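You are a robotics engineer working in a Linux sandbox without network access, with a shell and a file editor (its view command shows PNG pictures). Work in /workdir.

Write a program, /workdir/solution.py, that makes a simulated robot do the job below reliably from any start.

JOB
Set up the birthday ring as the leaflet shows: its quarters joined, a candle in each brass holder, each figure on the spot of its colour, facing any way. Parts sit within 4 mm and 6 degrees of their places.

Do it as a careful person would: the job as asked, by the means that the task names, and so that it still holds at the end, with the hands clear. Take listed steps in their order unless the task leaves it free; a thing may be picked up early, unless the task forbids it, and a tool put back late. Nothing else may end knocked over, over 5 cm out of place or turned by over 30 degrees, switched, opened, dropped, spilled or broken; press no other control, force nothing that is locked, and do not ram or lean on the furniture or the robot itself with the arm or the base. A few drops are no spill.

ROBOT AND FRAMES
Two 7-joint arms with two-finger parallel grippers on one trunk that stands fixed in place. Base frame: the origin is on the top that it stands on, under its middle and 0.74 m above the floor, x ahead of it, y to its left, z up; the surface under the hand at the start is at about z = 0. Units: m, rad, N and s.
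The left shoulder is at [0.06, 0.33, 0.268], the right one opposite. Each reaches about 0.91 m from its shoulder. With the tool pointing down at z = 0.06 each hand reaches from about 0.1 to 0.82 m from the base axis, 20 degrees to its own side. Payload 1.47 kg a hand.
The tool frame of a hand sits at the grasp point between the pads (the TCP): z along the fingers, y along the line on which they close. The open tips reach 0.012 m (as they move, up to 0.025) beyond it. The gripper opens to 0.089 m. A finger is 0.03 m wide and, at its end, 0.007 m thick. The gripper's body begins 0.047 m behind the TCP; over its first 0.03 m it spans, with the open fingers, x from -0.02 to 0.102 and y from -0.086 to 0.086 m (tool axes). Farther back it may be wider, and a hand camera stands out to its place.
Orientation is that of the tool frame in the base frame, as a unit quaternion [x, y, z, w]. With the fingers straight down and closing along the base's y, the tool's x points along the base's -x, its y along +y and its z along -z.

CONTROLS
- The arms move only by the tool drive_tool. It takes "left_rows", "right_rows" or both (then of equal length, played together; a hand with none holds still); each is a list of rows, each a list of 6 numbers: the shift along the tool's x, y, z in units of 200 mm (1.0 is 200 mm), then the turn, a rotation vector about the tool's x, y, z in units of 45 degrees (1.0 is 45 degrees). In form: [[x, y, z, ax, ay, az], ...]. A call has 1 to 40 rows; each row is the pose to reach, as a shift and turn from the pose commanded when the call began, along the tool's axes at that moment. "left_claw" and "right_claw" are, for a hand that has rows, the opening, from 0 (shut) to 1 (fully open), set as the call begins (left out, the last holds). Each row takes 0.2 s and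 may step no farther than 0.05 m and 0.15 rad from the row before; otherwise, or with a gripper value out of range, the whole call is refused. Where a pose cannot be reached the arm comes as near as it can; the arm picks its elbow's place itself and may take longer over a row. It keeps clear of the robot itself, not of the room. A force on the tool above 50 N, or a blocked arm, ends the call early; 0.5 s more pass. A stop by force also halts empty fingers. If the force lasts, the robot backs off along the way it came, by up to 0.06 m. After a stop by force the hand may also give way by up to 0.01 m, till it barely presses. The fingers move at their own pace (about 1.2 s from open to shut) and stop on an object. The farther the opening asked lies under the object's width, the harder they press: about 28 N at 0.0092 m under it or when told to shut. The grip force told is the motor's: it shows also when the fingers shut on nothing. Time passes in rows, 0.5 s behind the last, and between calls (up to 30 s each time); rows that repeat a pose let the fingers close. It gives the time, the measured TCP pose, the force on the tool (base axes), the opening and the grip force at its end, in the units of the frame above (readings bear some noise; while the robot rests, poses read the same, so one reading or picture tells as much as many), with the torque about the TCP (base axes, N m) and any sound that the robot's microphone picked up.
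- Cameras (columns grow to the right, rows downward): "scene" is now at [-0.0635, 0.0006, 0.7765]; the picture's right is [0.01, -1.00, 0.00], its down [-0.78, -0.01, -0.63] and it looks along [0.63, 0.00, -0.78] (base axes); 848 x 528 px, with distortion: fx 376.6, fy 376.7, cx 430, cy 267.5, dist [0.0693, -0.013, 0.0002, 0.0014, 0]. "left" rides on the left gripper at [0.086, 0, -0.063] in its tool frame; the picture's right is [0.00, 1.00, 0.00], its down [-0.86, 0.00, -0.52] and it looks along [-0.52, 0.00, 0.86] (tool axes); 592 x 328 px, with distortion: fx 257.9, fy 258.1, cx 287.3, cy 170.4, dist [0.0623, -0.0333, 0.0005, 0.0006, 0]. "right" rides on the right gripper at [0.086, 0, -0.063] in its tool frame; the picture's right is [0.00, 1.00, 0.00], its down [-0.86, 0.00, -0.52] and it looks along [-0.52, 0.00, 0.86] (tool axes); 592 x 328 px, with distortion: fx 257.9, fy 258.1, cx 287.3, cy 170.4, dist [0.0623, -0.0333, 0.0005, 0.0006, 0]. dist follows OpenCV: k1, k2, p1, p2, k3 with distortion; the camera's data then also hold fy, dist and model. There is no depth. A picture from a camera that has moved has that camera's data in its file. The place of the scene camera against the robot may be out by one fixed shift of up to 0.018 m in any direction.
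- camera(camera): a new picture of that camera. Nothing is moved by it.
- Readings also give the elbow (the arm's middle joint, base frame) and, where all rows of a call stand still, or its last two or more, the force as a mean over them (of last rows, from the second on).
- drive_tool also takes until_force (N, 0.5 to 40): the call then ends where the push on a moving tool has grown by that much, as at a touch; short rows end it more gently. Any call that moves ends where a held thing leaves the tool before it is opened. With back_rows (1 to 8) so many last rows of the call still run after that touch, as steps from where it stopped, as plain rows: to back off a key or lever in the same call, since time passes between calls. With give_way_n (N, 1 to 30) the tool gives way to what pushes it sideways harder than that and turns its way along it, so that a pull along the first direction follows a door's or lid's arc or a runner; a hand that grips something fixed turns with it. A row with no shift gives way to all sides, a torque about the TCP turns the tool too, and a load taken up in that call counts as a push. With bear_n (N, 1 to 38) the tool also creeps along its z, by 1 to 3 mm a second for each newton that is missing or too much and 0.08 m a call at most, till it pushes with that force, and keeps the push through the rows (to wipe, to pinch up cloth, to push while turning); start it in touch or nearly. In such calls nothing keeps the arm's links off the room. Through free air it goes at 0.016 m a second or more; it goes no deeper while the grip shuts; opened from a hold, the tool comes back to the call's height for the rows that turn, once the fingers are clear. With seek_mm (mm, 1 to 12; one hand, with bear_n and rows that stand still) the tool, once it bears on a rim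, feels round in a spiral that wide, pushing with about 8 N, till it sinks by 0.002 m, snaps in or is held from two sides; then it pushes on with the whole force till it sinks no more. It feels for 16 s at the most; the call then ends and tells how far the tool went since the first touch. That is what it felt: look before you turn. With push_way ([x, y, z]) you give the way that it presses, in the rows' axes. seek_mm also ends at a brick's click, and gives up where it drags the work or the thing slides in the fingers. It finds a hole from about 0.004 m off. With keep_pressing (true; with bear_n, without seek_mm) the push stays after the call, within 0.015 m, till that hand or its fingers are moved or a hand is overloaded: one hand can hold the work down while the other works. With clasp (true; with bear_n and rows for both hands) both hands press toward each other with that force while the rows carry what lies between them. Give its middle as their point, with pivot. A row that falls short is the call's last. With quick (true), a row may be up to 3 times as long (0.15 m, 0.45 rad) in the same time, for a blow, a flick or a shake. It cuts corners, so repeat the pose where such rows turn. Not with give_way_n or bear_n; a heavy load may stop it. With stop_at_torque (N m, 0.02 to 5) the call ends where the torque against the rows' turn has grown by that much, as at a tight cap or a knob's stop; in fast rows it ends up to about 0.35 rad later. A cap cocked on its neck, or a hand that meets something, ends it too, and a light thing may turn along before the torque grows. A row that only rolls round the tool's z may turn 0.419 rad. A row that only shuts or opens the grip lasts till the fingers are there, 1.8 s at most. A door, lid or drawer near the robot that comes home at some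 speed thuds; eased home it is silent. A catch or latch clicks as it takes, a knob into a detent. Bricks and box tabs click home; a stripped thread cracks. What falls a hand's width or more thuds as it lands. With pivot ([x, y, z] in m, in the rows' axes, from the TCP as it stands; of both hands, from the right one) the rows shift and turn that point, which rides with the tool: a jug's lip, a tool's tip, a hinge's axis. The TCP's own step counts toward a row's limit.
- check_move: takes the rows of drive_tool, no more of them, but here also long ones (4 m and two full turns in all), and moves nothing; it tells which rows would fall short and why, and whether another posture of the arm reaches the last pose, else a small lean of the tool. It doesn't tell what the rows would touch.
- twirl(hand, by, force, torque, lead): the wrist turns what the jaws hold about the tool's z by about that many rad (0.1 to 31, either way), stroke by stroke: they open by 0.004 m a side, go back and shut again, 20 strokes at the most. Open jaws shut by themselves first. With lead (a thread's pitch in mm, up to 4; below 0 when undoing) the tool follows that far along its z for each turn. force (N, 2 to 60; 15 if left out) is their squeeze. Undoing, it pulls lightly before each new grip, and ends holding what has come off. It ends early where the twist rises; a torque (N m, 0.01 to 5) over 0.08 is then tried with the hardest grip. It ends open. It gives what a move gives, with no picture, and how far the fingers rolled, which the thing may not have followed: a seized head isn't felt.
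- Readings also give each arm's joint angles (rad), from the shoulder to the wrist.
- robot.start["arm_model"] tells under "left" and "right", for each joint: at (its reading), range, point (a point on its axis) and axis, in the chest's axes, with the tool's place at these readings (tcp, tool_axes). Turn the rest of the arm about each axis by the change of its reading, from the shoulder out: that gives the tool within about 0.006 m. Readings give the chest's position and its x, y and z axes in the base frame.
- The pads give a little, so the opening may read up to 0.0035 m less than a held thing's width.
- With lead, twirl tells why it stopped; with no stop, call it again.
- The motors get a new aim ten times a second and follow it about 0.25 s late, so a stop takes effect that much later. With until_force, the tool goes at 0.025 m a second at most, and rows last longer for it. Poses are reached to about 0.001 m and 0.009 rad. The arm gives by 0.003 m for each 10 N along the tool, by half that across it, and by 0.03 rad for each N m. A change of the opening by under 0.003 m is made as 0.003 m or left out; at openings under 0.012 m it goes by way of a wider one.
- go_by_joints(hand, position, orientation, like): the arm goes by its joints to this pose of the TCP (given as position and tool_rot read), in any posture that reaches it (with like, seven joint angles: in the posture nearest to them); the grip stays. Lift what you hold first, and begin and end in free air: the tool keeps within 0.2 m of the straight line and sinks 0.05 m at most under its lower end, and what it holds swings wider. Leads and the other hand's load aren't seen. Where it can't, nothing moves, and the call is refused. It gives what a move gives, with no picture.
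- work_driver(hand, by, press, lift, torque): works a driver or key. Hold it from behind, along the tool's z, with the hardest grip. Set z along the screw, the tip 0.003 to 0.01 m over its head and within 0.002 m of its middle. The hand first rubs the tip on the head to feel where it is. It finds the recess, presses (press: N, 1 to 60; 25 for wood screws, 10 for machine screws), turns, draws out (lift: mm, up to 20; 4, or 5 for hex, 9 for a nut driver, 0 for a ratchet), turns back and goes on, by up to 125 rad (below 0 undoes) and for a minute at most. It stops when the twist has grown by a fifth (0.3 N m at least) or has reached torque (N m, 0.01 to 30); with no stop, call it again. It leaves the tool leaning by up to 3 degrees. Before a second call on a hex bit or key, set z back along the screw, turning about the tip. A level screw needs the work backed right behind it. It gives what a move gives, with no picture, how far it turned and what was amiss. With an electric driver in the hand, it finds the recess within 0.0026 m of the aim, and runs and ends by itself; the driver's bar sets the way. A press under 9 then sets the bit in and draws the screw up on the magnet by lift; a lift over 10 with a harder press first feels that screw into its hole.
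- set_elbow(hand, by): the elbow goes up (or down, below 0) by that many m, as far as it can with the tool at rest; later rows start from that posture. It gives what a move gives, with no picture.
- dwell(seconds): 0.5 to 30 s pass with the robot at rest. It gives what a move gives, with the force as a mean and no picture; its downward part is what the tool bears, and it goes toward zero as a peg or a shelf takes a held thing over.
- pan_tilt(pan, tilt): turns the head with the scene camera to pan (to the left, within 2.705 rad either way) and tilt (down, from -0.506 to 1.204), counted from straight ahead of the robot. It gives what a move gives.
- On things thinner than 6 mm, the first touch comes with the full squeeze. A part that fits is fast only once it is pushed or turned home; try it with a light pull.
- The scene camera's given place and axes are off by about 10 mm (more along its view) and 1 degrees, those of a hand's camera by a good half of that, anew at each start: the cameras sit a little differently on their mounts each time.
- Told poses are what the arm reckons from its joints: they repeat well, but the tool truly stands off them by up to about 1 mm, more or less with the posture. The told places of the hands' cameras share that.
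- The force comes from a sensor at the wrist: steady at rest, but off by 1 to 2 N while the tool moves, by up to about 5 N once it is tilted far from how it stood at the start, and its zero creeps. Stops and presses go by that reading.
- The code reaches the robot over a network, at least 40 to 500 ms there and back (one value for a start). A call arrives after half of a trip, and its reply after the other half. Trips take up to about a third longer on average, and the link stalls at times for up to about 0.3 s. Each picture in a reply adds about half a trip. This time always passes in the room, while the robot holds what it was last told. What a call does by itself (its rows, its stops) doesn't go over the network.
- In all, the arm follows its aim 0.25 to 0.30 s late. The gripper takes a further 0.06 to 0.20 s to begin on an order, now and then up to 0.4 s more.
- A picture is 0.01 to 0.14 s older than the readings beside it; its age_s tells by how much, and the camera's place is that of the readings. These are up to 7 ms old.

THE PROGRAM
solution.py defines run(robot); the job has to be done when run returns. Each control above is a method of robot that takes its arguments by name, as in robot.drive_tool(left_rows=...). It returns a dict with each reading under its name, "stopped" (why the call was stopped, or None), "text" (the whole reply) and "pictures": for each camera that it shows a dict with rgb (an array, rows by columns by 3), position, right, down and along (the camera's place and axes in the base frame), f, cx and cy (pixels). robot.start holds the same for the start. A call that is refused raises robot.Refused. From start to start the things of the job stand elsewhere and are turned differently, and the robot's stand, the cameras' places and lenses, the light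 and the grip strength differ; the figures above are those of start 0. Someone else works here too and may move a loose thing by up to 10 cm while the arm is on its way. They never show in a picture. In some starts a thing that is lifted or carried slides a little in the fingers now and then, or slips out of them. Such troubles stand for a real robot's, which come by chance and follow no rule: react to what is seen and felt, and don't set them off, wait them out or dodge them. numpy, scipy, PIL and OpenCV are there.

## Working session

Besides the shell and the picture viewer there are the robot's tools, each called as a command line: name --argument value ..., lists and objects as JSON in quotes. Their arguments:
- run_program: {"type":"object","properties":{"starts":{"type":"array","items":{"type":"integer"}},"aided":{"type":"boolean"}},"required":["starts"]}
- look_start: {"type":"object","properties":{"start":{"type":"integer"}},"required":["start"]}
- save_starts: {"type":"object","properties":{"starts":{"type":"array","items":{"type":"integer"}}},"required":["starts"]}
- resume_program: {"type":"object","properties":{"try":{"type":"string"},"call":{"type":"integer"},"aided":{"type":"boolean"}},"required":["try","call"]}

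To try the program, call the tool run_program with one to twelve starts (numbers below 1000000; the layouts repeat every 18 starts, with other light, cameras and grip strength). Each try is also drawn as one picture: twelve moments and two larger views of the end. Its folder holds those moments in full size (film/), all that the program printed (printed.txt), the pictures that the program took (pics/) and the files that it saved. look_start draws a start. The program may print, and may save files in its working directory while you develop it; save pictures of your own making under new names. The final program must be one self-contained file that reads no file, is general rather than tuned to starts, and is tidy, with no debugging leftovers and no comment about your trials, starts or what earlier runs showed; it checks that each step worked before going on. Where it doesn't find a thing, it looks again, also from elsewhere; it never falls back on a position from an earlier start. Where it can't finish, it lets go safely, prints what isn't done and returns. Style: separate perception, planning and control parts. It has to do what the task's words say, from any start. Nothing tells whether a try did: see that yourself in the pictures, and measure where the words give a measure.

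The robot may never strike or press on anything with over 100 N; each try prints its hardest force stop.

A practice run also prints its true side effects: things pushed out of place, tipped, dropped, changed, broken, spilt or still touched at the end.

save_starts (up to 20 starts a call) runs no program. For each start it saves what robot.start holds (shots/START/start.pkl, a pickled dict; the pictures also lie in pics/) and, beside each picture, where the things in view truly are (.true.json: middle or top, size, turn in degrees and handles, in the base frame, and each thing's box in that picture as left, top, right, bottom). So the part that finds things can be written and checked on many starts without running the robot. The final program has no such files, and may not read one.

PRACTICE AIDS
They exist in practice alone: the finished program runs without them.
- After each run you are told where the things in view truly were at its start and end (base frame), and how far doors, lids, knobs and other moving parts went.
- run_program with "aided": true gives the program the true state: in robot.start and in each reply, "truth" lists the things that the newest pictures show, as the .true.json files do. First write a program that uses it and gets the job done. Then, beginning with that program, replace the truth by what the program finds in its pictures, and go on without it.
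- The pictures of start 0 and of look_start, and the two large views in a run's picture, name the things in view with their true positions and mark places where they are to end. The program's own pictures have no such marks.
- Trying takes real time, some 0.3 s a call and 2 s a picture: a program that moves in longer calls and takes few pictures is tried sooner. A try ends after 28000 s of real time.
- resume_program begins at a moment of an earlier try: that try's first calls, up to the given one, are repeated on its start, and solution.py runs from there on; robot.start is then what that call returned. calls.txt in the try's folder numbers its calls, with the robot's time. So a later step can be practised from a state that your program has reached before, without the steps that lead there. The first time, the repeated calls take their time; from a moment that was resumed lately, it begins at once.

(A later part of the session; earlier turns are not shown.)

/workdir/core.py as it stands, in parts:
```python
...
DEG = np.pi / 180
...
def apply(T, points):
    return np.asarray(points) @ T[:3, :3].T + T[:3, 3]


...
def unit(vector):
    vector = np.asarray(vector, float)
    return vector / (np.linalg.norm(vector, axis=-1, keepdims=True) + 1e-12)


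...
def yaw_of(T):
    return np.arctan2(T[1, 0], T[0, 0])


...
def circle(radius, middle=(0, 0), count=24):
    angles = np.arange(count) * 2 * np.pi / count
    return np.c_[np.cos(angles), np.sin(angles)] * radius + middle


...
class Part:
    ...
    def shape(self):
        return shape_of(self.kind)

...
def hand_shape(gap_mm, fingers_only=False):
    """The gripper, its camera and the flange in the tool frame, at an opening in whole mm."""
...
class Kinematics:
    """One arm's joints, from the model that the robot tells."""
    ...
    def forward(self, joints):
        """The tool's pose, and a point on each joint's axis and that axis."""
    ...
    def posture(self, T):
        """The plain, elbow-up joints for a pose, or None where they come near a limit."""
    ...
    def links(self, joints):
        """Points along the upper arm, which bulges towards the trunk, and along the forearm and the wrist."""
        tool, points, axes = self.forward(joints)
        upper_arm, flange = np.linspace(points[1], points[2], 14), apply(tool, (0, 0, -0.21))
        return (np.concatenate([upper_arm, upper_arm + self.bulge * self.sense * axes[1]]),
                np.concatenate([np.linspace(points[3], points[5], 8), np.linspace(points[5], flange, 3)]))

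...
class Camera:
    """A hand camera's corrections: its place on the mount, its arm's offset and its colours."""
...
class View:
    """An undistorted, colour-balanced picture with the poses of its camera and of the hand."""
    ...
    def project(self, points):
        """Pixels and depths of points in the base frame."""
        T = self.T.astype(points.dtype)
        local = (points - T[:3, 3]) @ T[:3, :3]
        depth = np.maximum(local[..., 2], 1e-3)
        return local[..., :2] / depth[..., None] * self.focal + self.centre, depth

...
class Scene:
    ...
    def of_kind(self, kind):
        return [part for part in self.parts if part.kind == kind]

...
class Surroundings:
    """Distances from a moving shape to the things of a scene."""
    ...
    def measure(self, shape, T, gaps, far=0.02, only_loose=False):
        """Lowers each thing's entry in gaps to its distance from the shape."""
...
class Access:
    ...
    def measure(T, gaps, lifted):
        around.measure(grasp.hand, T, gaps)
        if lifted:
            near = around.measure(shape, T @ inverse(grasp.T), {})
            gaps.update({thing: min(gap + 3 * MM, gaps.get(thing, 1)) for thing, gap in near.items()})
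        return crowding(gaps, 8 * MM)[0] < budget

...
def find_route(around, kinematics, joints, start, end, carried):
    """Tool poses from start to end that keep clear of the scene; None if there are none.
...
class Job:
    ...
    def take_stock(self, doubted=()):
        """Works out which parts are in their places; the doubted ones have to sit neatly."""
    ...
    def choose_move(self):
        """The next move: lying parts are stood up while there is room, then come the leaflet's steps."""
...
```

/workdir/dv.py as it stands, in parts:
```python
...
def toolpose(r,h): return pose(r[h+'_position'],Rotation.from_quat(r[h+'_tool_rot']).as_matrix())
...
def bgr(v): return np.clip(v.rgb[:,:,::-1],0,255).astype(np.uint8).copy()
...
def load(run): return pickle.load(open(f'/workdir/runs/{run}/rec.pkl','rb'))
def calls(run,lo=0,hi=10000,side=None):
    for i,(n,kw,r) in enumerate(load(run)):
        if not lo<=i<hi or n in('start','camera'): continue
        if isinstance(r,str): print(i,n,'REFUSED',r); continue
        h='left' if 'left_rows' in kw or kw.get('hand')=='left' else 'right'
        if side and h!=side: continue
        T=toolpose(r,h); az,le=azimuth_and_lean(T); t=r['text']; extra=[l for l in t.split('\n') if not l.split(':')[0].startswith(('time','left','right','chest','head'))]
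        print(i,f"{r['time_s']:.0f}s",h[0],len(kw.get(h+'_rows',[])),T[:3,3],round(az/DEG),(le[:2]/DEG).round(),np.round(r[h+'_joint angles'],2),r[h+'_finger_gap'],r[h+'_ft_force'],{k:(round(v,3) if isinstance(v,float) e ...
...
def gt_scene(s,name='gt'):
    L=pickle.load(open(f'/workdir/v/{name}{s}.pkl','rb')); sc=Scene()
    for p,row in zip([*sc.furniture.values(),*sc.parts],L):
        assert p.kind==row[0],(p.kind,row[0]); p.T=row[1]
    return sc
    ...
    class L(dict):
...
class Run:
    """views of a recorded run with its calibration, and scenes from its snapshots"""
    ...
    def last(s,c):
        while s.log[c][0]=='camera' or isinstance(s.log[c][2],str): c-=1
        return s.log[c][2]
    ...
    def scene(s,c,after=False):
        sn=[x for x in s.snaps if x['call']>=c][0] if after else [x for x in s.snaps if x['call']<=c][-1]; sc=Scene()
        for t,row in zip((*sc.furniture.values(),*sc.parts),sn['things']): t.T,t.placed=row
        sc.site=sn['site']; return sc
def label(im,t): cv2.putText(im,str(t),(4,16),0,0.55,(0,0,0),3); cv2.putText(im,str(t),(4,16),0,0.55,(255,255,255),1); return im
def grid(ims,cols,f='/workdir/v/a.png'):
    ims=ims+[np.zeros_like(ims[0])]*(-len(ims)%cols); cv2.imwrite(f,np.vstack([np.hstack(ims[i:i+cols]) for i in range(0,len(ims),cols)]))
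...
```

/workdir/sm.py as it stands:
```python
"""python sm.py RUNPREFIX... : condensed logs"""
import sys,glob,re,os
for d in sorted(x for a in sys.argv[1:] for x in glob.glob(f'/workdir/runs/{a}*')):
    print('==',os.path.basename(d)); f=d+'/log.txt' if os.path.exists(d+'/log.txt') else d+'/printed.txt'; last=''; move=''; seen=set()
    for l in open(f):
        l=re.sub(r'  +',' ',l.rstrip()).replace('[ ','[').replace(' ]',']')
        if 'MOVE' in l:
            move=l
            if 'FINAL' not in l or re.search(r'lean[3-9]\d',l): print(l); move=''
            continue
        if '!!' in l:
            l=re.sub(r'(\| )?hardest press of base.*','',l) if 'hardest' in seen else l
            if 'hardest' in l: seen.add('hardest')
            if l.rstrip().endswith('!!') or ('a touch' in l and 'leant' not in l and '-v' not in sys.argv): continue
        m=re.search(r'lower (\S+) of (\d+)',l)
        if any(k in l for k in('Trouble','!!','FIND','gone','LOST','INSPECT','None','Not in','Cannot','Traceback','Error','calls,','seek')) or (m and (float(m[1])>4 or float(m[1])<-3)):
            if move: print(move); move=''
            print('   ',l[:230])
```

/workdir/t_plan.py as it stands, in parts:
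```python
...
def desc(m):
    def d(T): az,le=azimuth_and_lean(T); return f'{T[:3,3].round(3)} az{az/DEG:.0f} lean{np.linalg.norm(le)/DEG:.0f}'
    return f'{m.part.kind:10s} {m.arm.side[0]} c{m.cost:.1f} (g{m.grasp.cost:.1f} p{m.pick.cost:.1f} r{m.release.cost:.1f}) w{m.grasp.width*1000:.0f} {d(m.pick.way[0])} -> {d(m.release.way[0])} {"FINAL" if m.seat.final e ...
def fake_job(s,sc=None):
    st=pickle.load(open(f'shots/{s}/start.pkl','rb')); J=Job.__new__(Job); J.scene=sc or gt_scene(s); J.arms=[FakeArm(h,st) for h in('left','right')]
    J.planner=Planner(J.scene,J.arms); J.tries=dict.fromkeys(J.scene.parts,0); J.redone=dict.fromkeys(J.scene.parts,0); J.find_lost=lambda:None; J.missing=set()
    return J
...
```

```bash
cd /workdir && python sm.py 013_start28
```

```text
== 013_start28
    [56] FIND 17 views 84s leaflet:0.69
[56] MOVE holder r c5.2 (g0.6 p0.1 r0.1) w21 [0.678 0.119 0.03] az87 lean48 -> [0.61 -0.063 0.031] az120 lean40 tilt0 t=92
    [63] !! the right upper arm leant on something, up to 52 N | hardest press of base, trunk or arm so far: 52 N | stops so far: 1 | stopped in row 3 (right hand): the arm was blocked (upper arm on something outside); the commanded p
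    [64] !! the right upper arm leant on something, up to 14 N 
    Trouble: the fingers met something beside the holder.
[74] MOVE holder r c4.3 (g0.6 p0.1 r0.1) w21 [0.677 0.119 0.03] az86 lean47 -> [0.61 -0.063 0.031] az120 lean40 tilt0 t=164
    [79] !! the right upper arm leant on something, up to 8 N 
    [80] !! the right upper arm leant on something, up to 7 N 
    Trouble: the fingers met something beside the holder.
[89] MOVE holder r c4.5 (g0.6 p0.2 r0.1) w21 [0.678 0.119 0.03] az87 lean48 -> [0.61 -0.063 0.031] az120 lean40 tilt0 t=205
[107] MOVE house r c6.2 (g2.4 p0.2 r0.0) w37 [0.56 0.076 0.028] az55 lean45 -> [0.625 0.081 0.046] az-75 lean50 tilt0 t=250
    [122] !! the right upper arm leant on something, up to 8 N 
    [123] !! the right upper arm leant on something, up to 9 N 
    [124] !! the right upper arm leant on something, up to 13 N 
    [125] !! the right upper arm leant on something, up to 7 N 
    [126] !! the right upper arm leant on something, up to 8 N 
[127] MOVE lighthouse l c1.6 (g0.0 p0.0 r0.0) w12 [0.597 0.317 0.062] az-89 lean0 -> [0.64 0.04 0.056] az-30 lean0 tilt0 t=297
[145] MOVE holder l c9.5 (g1.2 p2.6 r0.0) w21 [0.57 0.438 0.034] az-88 lean34 -> [0.457 0.083 0.036] az-45 lean33 tilt77 t=342
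    Trouble: the fingers met something beside the holder.
[161] MOVE fish l c1.0 (g0.0 p0.0 r0.0) w12 [0.522 0.379 0.062] az-90 lean1 -> [0.38 0.14 0.056] az-30 lean0 tilt0 t=384
[177] MOVE holder l c10.4 (g1.2 p2.5 r0.0) w21 [0.57 0.437 0.033] az-88 lean38 -> [0.54 0.04 0.035] az135 lean43 tilt77 t=428
    Trouble: the fingers met something beside the holder.
[192] MOVE star l c0.9 (g0.0 p0.0 r0.0) w12 [0.522 0.316 0.062] az-90 lean0 -> [0.36 0.32 0.056] az-0 lean0 tilt0 t=467
[209] MOVE holder l c10.8 (g1.2 p0.5 r0.5) w21 [0.571 0.431 0.028] az90 lean55 -> [0.535 0.045 0.031] az-45 lean63 tilt77 t=512
    [223] lower -4.1 of 0 gap 0.02 off (-3.4 0.0)
[226] MOVE holder l c3.4 (g0.0 p0.1 r0.1) w21 [0.549 0.03 0.031] az-45 lean16 -> [0.648 -0.108 0.032] az-45 lean60 tilt0 t=557
    [240] !! the left upper arm leant on something, up to 7 N 
[311] MOVE holder r c0.5 (g0.0 p0.2 r0.2) w21 [0.619 -0.079 0.041] az29 lean0 -> [0.577 -0.006 0.046] az14 lean0 FINAL t=747
    Trouble: the fingers did not close on the holder as they should.
    [328] refit holder LOST
    [328] gone [('holder', array([0.618, -0.079, 0.014]))]
    [328] FIND 4 views 1s holder:0.82@[0.682 -0.059 0.01]/75
[378] MOVE holder r c3.3 (g0.6 p0.1 r0.1) w21 [0.666 -0.065 0.031] az21 lean25 -> [0.466 -0.1 0.043] az90 lean50 FINAL t=909
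    [392] lower 5.9 of 14 gap 0.0197 off (-5.2 0.2)
    Trouble: the holder has shifted too far in the fingers.
[596] MOVE candle l c0.0 (g0.0 p0.0 r0.0) w12 [0.449 0.317 0.071] az5 lean0 -> [0.464 -0.117 0.088] az-55 lean0 FINAL t=1410
    [612] INSPECT
    626 calls, 178 pictures, 2105s real, cpu 108s
```

```bash
cd /workdir && cat > t19.py <<'EOF'
from t_plan import *
import re
rows=[]
for run in sorted([f[:-8] for f in glob.glob('runs/*/rec.pkl') if f[5:8]>='013']):
    s=int(run.split('start')[1]); R=Run(run[5:]); sc=R.scene(9999); L=sc.furniture['leaflet']; G=gt_scene(s%18).furniture['leaflet']; st=R.log[0][2]
    print(run,'leaflet vs gt',((apply(L.T,(-.15,0,.27))-apply(G.T,(-.15,0,.27)))*1000).round(),round((yaw_of(L.T)-yaw_of(G.T))/DEG,1))
    K={h:Kinematics(st['arm_model'][h],st['chest position']) for h in('left','right')}; P=apply(L.T,L.shape.probes)
    for i,(n,kw,r) in enumerate(R.log):
        if n in('camera','start') or isinstance(r,str): continue
        for h,k in K.items():
            if h+'_rows' not in kw: continue
            j=np.array(r[h+'_joint angles']); _,p,ax=k.forward(j); D=cdist(k.links(j)[0],P); c=P[D.min(0).argmin()]-p[1]
            u=unit(p[2]-p[1]); v=ax[1]*k.sense; w=np.cross(u,v); w*=np.sign(w[2])
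            m=re.search(h+r' upper arm leant on something, up to (\d+)',r['text'])
            if m or D.min()<0.06:
                jp=k.posture(toolpose(r,h))
                print(' ',i,h[0],m and m[1],'d',round(D.min()*1000),'plan',jp is not None and round(cdist(k.links(jp)[0],P).min()*1000),'uvw',(np.array([c@u,c@v,c@w])*1000).round(),j.round(2)[:4],r[h+'_position'])
EOF
python t19.py
```

```text
runs/013_start19 leaflet vs gt [-1. -1. -0.] -0.2
runs/013_start22 leaflet vs gt [-0.  1. -0.] 0.1
runs/013_start23 leaflet vs gt [ 0.  0. -0.] -0.1
  141 l 7 d 59 plan 59 uvw [ 73.  64. -54.] [ 0.04  0.91 -0.17  1.24] [0.7255, 0.3795, 0.0431]
  142 l 8 d 65 plan 65 uvw [ 66.  64. -61.] [ 0.03  0.81 -0.18  1.14] [0.7273, 0.3798, 0.1365]
  155 l None d 59 plan 59 uvw [ 67.  72. -51.] [-0.05  0.9  -0.03  1.24] [0.7262, 0.3786, 0.0441]
  156 l None d 59 plan 59 uvw [ 68.  72. -51.] [-0.05  0.91 -0.03  1.24] [0.726, 0.3788, 0.0404]
  157 l None d 59 plan 59 uvw [ 68.  72. -51.] [-0.05  0.9  -0.03  1.24] [0.7259, 0.3788, 0.0403]
runs/013_start24 leaflet vs gt [ 1. -1. -0.] -0.1
runs/013_start28 leaflet vs gt [-1.  1.  0.] -0.1
  63 r 52 d 64 plan 68 uvw [ 98.  67. -58.] [ 0.58  1.02 -0.19  1.18] [0.6739, 0.1164, 0.0667]
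  64 r 14 d 70 plan 74 uvw [ 94.  67. -66.] [ 0.59  0.94 -0.21  1.17] [0.6777, 0.1176, 0.1239]
  79 r 8 d 71 plan 63 uvw [ 73. 106. -30.] [0.18 1.16 0.51 1.18] [0.6775, 0.1186, 0.0317]
  80 r 7 d 79 plan 76 uvw [ 62. 109. -41.] [0.15 0.96 0.51 1.28] [0.6757, 0.1112, 0.1229]
  122 r 8 d 67 plan 71 uvw [ 91.  78. -56.] [ 0.48  1.   -0.13  1.23] [0.6244, 0.0823, 0.0499]
  123 r 9 d 67 plan 72 uvw [ 91.  78. -56.] [ 0.48  1.   -0.13  1.23] [0.6246, 0.0817, 0.052]
  124 r 13 d 66 plan 71 uvw [ 91.  79. -55.] [ 0.48  1.01 -0.13  1.22] [0.6254, 0.0821, 0.0459]
  125 r 7 d 67 plan 71 uvw [ 91.  79. -55.] [ 0.48  1.   -0.13  1.23] [0.6243, 0.0812, 0.0459]
  126 r 8 d 80 plan 80 uvw [ 81.  78. -70.] [ 0.48  0.84 -0.14  1.26] [0.6245, 0.081, 0.1419]
  240 l 7 d 65 plan 67 uvw [111.  59. -63.] [0.49 1.04 0.08 1.68] [0.6504, -0.1093, 0.0326]
runs/013_start31 leaflet vs gt [-0.  1.  0.] -0.1
  286 l None d 59 plan 58 uvw [ 69.  47. -59.] [ 0.01  0.84 -0.15  1.31] [0.7168, 0.3887, 0.0582]
  287 l None d 59 plan 57 uvw [ 70.  47. -58.] [ 0.01  0.85 -0.15  1.3 ] [0.7175, 0.389, 0.0548]
  288 l None d 59 plan 57 uvw [ 70.  47. -58.] [ 0.01  0.85 -0.15  1.3 ] [0.7175, 0.389, 0.0547]
```

View /workdir/runs/012_start7/film.png

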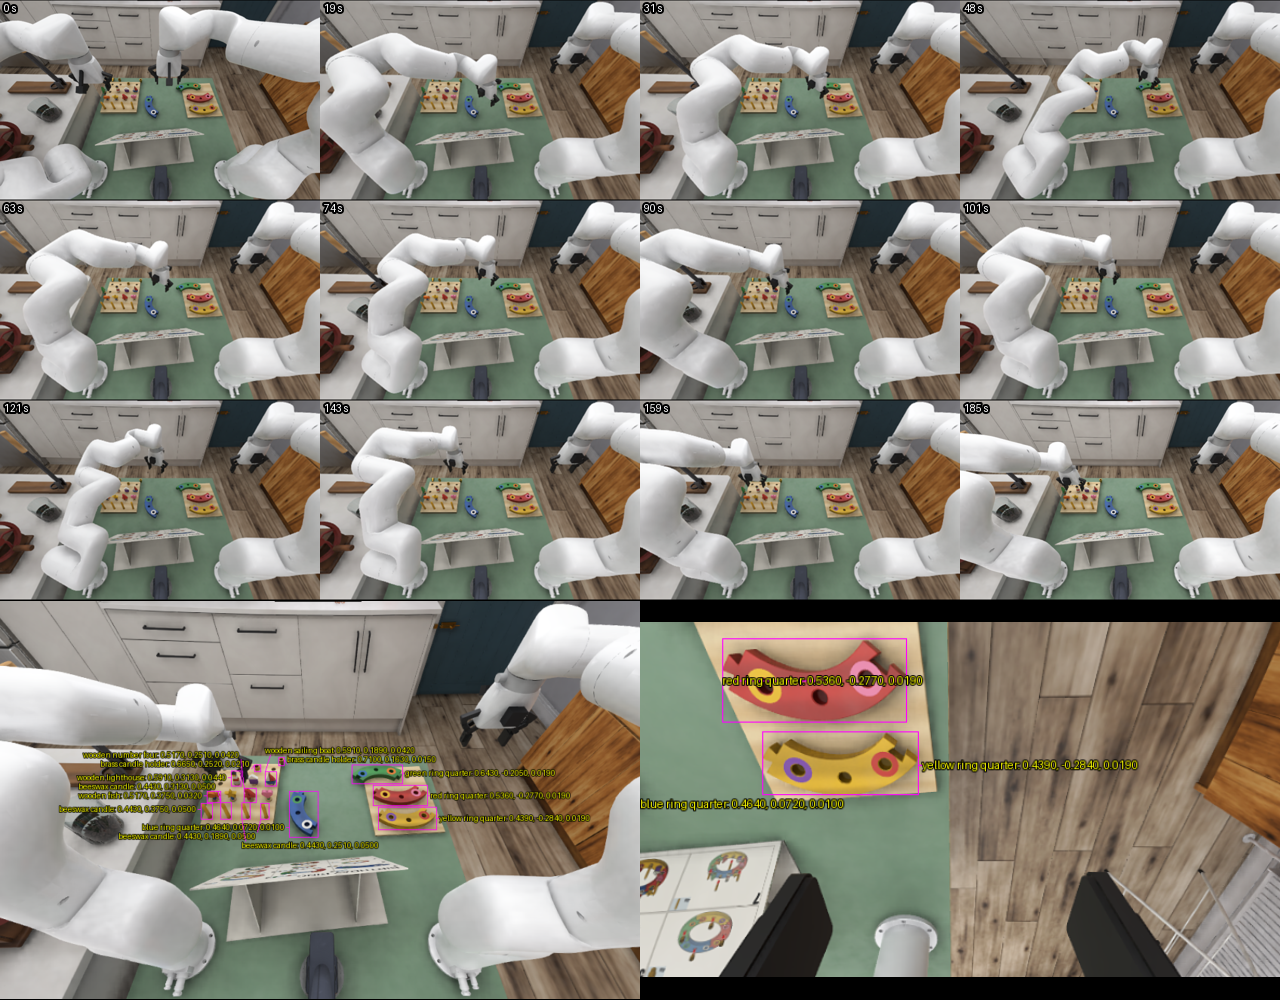

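```bash
cd /workdir && cat > t20.py <<'EOF'
from t_plan import *
ims=[]
for s in (7,12,5,10,13,9):
    st=pickle.load(open(f'shots/{s}/start.pkl','rb')); p=st['pictures']['scene']; v=View(p,Camera(),np.eye(4),0.08); sc=gt_scene(s); L=sc.furniture['leaflet']
    im=cv2.resize(bgr(v),None,fx=2,fy=2)
    for th in (L,sc.furniture['peg board'],sc.furniture['quarter board'],sc.of_kind('blue')[0]):
        for u in v.project(apply(th.T,th.shape.edge_points))[0]: cv2.circle(im,tuple(((u+.5)*2).astype(int)),1,(0,0,255),-1)
    ims.append(label(im[440:960,480:1280].copy(),s))
grid(ims,2)
EOF
python t20.py
```

```text
(no output)
```

View /workdir/v/a.png

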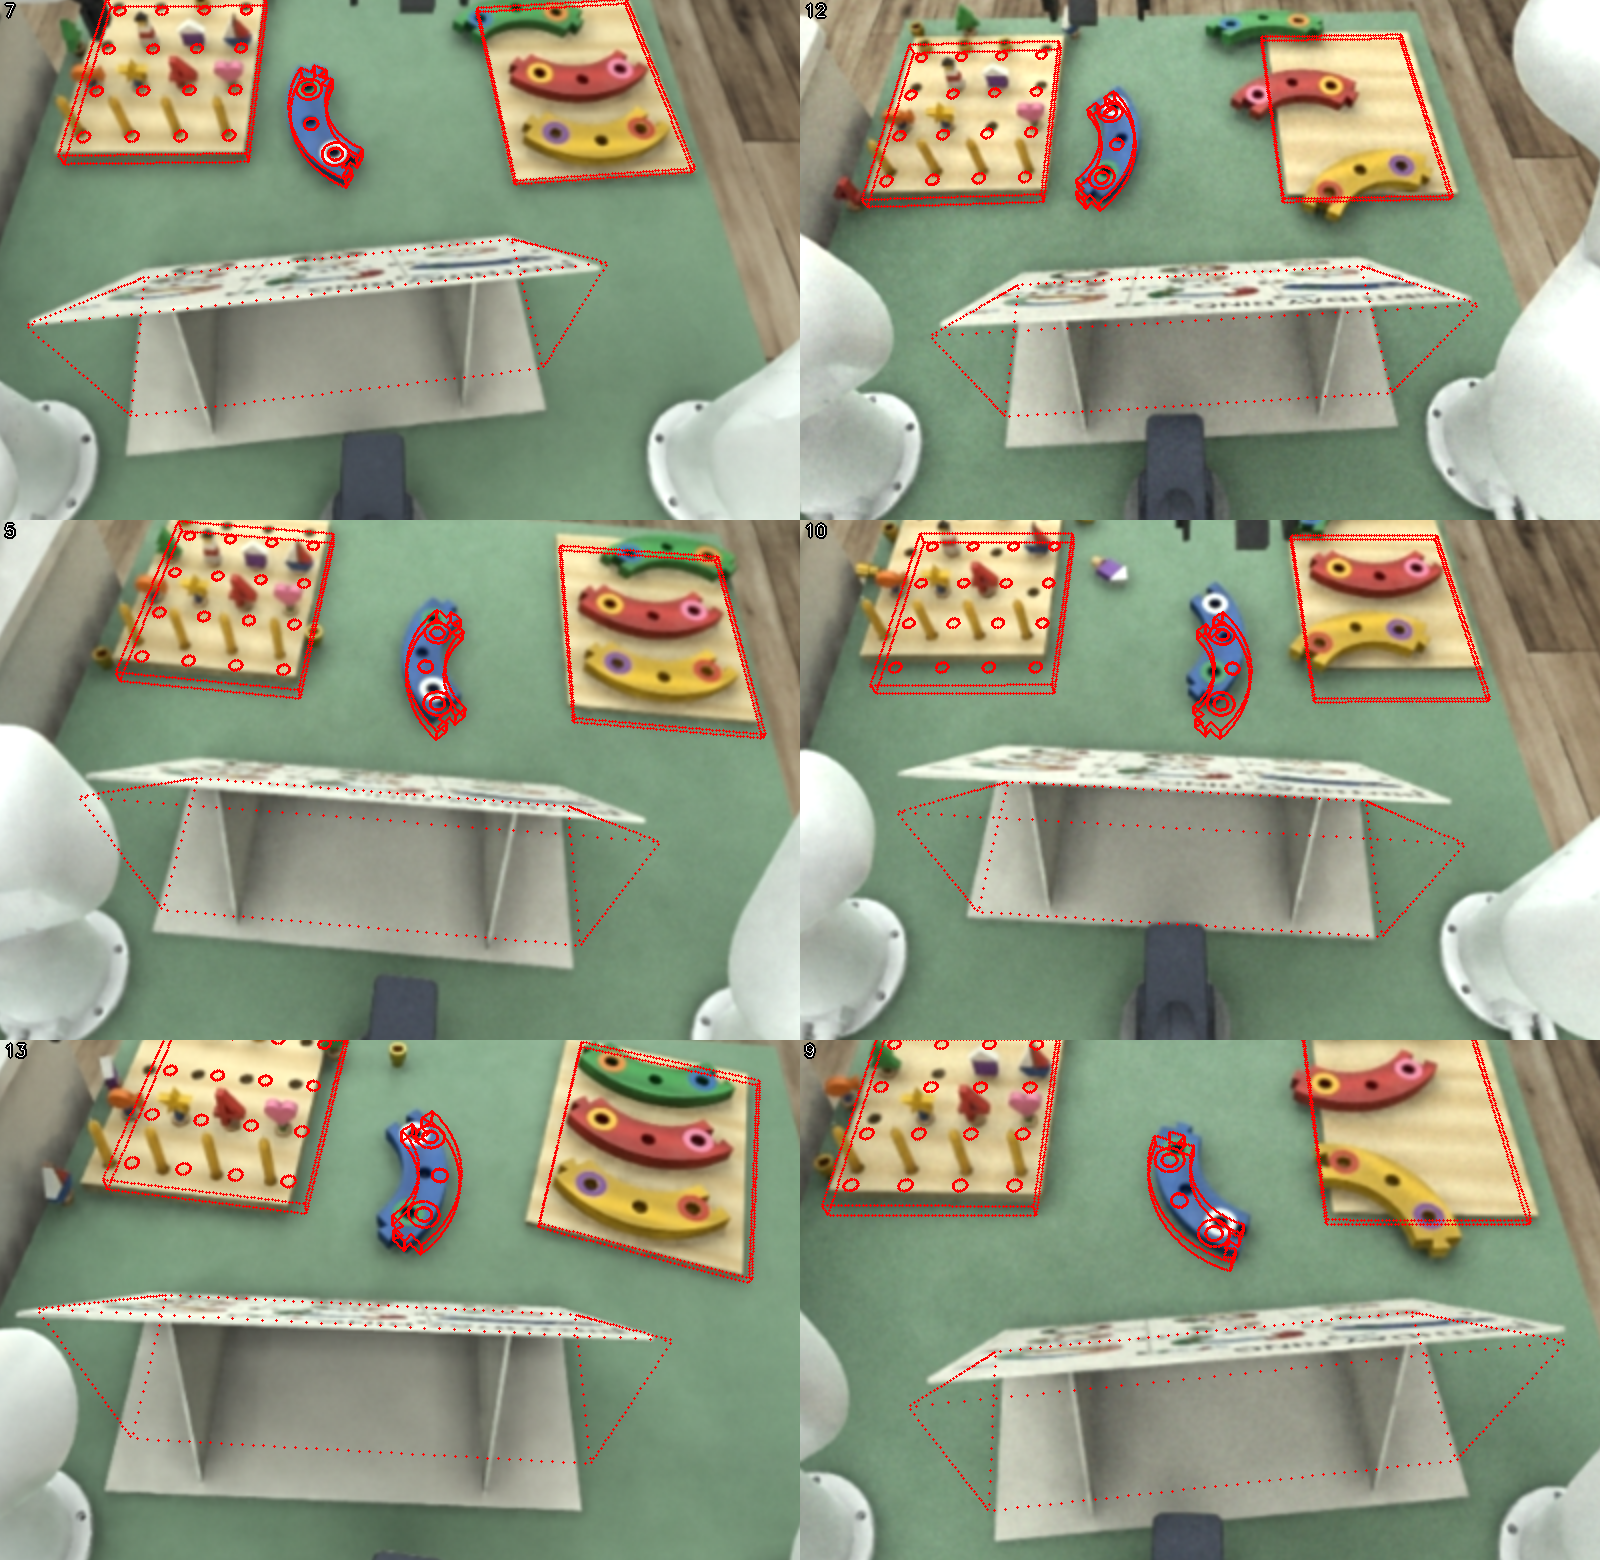

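```bash
cd /workdir && cat > t21.py <<'EOF'
from t_plan import *
R=Run('013_start22'); sc=R.scene(67); J=fake_job(4,sc); J.take_stock(); m=J.choose_move(); print(desc(m)); a=m.arm; k=a.kinematics
around=Surroundings(sc)
for g in (89,31):
    print(g,{t.kind:round(x*1000) for t,x in around.measure(hand_shape(g),m.pick.way[-1],{}).items()})
    r=R.last(68); print(find_route(around,k,np.array(r['left_joint angles']),toolpose(r,'left'),m.pick.way[-1],[(hand_shape(g),np.eye(4))]) is not None)
calls('013_start22',56,68)
EOF
python t21.py | cut -c1-170; python - <<'EOF'
import sys; sys.path.insert(0,'/workdir')
EOF
grep -A28 "^\[197\] MOVE" runs/013_start23/printed.txt | cut -c1-150
```

```text
holder     l c6.5 (g0.0 p1.2 r0.0) w21 [0.664 0.439 0.031] az88 lean5 -> [0.587 0.1   0.031] az-0 lean3 tilt77 
89 {'table': 20, 'counter': -2, 'leaflet': 20, 'peg board': 20, 'quarter board': 20}
False
31 {'table': 20, 'counter': 3, 'leaflet': 20, 'peg board': 20, 'quarter board': 20}
True
57 125s l 1 [0.4855 0.2818 0.2191] 150 [-0.  0.] [ 0.02 -0.13  0.09  2.21  0.02  1.06  2.72] 0.0888 [0.1, 0.4, 0.0] {'until_force': 4.0} 
58 127s l 1 [0.4698 0.2837 0.2495] 150 [-0.  0.] [ 0.02 -0.2   0.09  2.2   0.02  1.15  2.71] 0.0888 [0.0, 0.2, -0.1] {'until_force': 4.0} 
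59 130s l 1 [0.4549 0.285  0.2796] 150 [-0.  0.] [ 0.02 -0.27  0.08  2.17  0.03  1.24  2.7 ] 0.0888 [0.0, 0.2, 0.2] {'until_force': 4.0} 
60 132s l 7 [0.4549 0.2858 0.1493] 113 [-0. -0.] [ 0.07 -0.13  0.04  2.43  0.01  0.84  2.08] 0.0888 [0.0, 0.3, 0.1] {'left_claw': 1.0} 
62 136s l 13 [0.4551 0.2851 0.149 ] 33 [-0.  0.] [ 0.16 -0.13 -0.04  2.42 -0.    0.85  0.7 ] 0.0888 [0.0, 0.4, 0.1] {'left_claw': 1.0} 
64 139s l 13 [0.4551 0.2853 0.1488] -47 [-0. -0.] [ 0.24 -0.13 -0.13  2.43 -0.02  0.84 -0.69] 0.0888 [-0.1, 0.4, -0.2] {'left_claw': 1.0} 
66 143s l 13 [0.4556 0.2852 0.1493] -127 [-0. -0.] [ 0.33 -0.13 -0.22  2.42 -0.03  0.85 -2.07] 0.0888 [-0.1, 0.1, 0.0] {'left_claw': 1.0} 
[197] MOVE holder l c2.7 (g0.0 p1.5 r0.1) w21 [0.422 0.409 0.039] az-55 lean21 -> [0.461 0.094 0.046] az-61 lean20 FINAL t=439
[199]     refit holder (0.1 -0.0 -0.0)(0.5 -1.6 -0.4) 0.79
[203]     held (-5.2 0.0 1.8)(-0.6 0.3 0.3) 0.58
[207]     held (-0.2 -0.4 0.0)(0.5 0.3 -0.0) 0.68
[207]     refit red (0.3 -1.0 1.1)(-0.1 -0.1 0.0) 0.95
[209]     held (0.4 -0.1 -0.2)(0.3 0.4 -0.0) 0.69
[209]     refit red (-0.2 0.3 -0.0)(0.0 0.0 0.0) 0.95
[211]     press give_way_n (1.8 0.2 -4.9) 0.3deg F(0.8 -0.2 3.9)
[211]     lower 11.9 of 14 gap 0.0207 off (-3.7 0.4)
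[213]     held (-0.1 0.1 -0.0)(-0.2 0.6 0.0) 0.68
[213]     refit red (0.2 -0.1 -0.2)(0.0 0.0 -0.0) 0.95
[215]     press give_way_n (3.1 0.0 -5.8) 0.3deg F(0.4 -0.3 3.9)
[216]     !! stopped in row 2 (left hand): it sank and bears again, or is held from two sides; the commanded pose is now the measured one
[216]     press seek_mm (-1.1 -0.9 -7.0) 0.7deg F(-0.1 0.5 0.9)
[216]     lower 5.0 of 14 gap 0.0207 off (-4.8 -1.3)
[218]     held (0.3 -0.0 -0.1)(-0.2 0.4 0.1) 0.70
[218]     refit red (2.2 -1.5 0.5)(-0.0 -0.0 -0.2) 0.95
[220]     held (-0.0 -0.0 0.0)(-0.1 0.4 0.1) 0.69
[220]     refit red (0.1 0.5 -0.1)(0.0 0.0 0.1) 0.95
[222]     press give_way_n (2.1 0.2 -6.4) 0.7deg F(0.1 0.3 4.5)
[222]     lower 11.6 of 14 gap 0.0207 off (-4.0 0.3)
[224]     held (-0.2 0.0 0.1)(0.1 0.2 -0.0) 0.68
[224]     refit red (-0.2 -0.2 -0.2)(0.0 0.0 0.0) 0.95
[226]     press give_way_n (2.1 -0.1 -5.6) 0.2deg F(0.4 -0.4 3.1)
[227]     !! stopped in row 2 (left hand): it sank and bears again, or is held from two sides; the commanded pose is now the measured one
[227]     press seek_mm (-1.7 0.3 -7.3) 1.4deg F(0.1 0.7 0.9)
[227]     lower 4.5 of 14 gap 0.0207 off (-6.1 -0.4)
[229]     held (-0.7 -0.1 0.3)(-0.2 0.2 0.1) 0.68
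[229]     refit red (0.1 0.0 0.0)(-0.0 0.0 -0.0) 0.95
```

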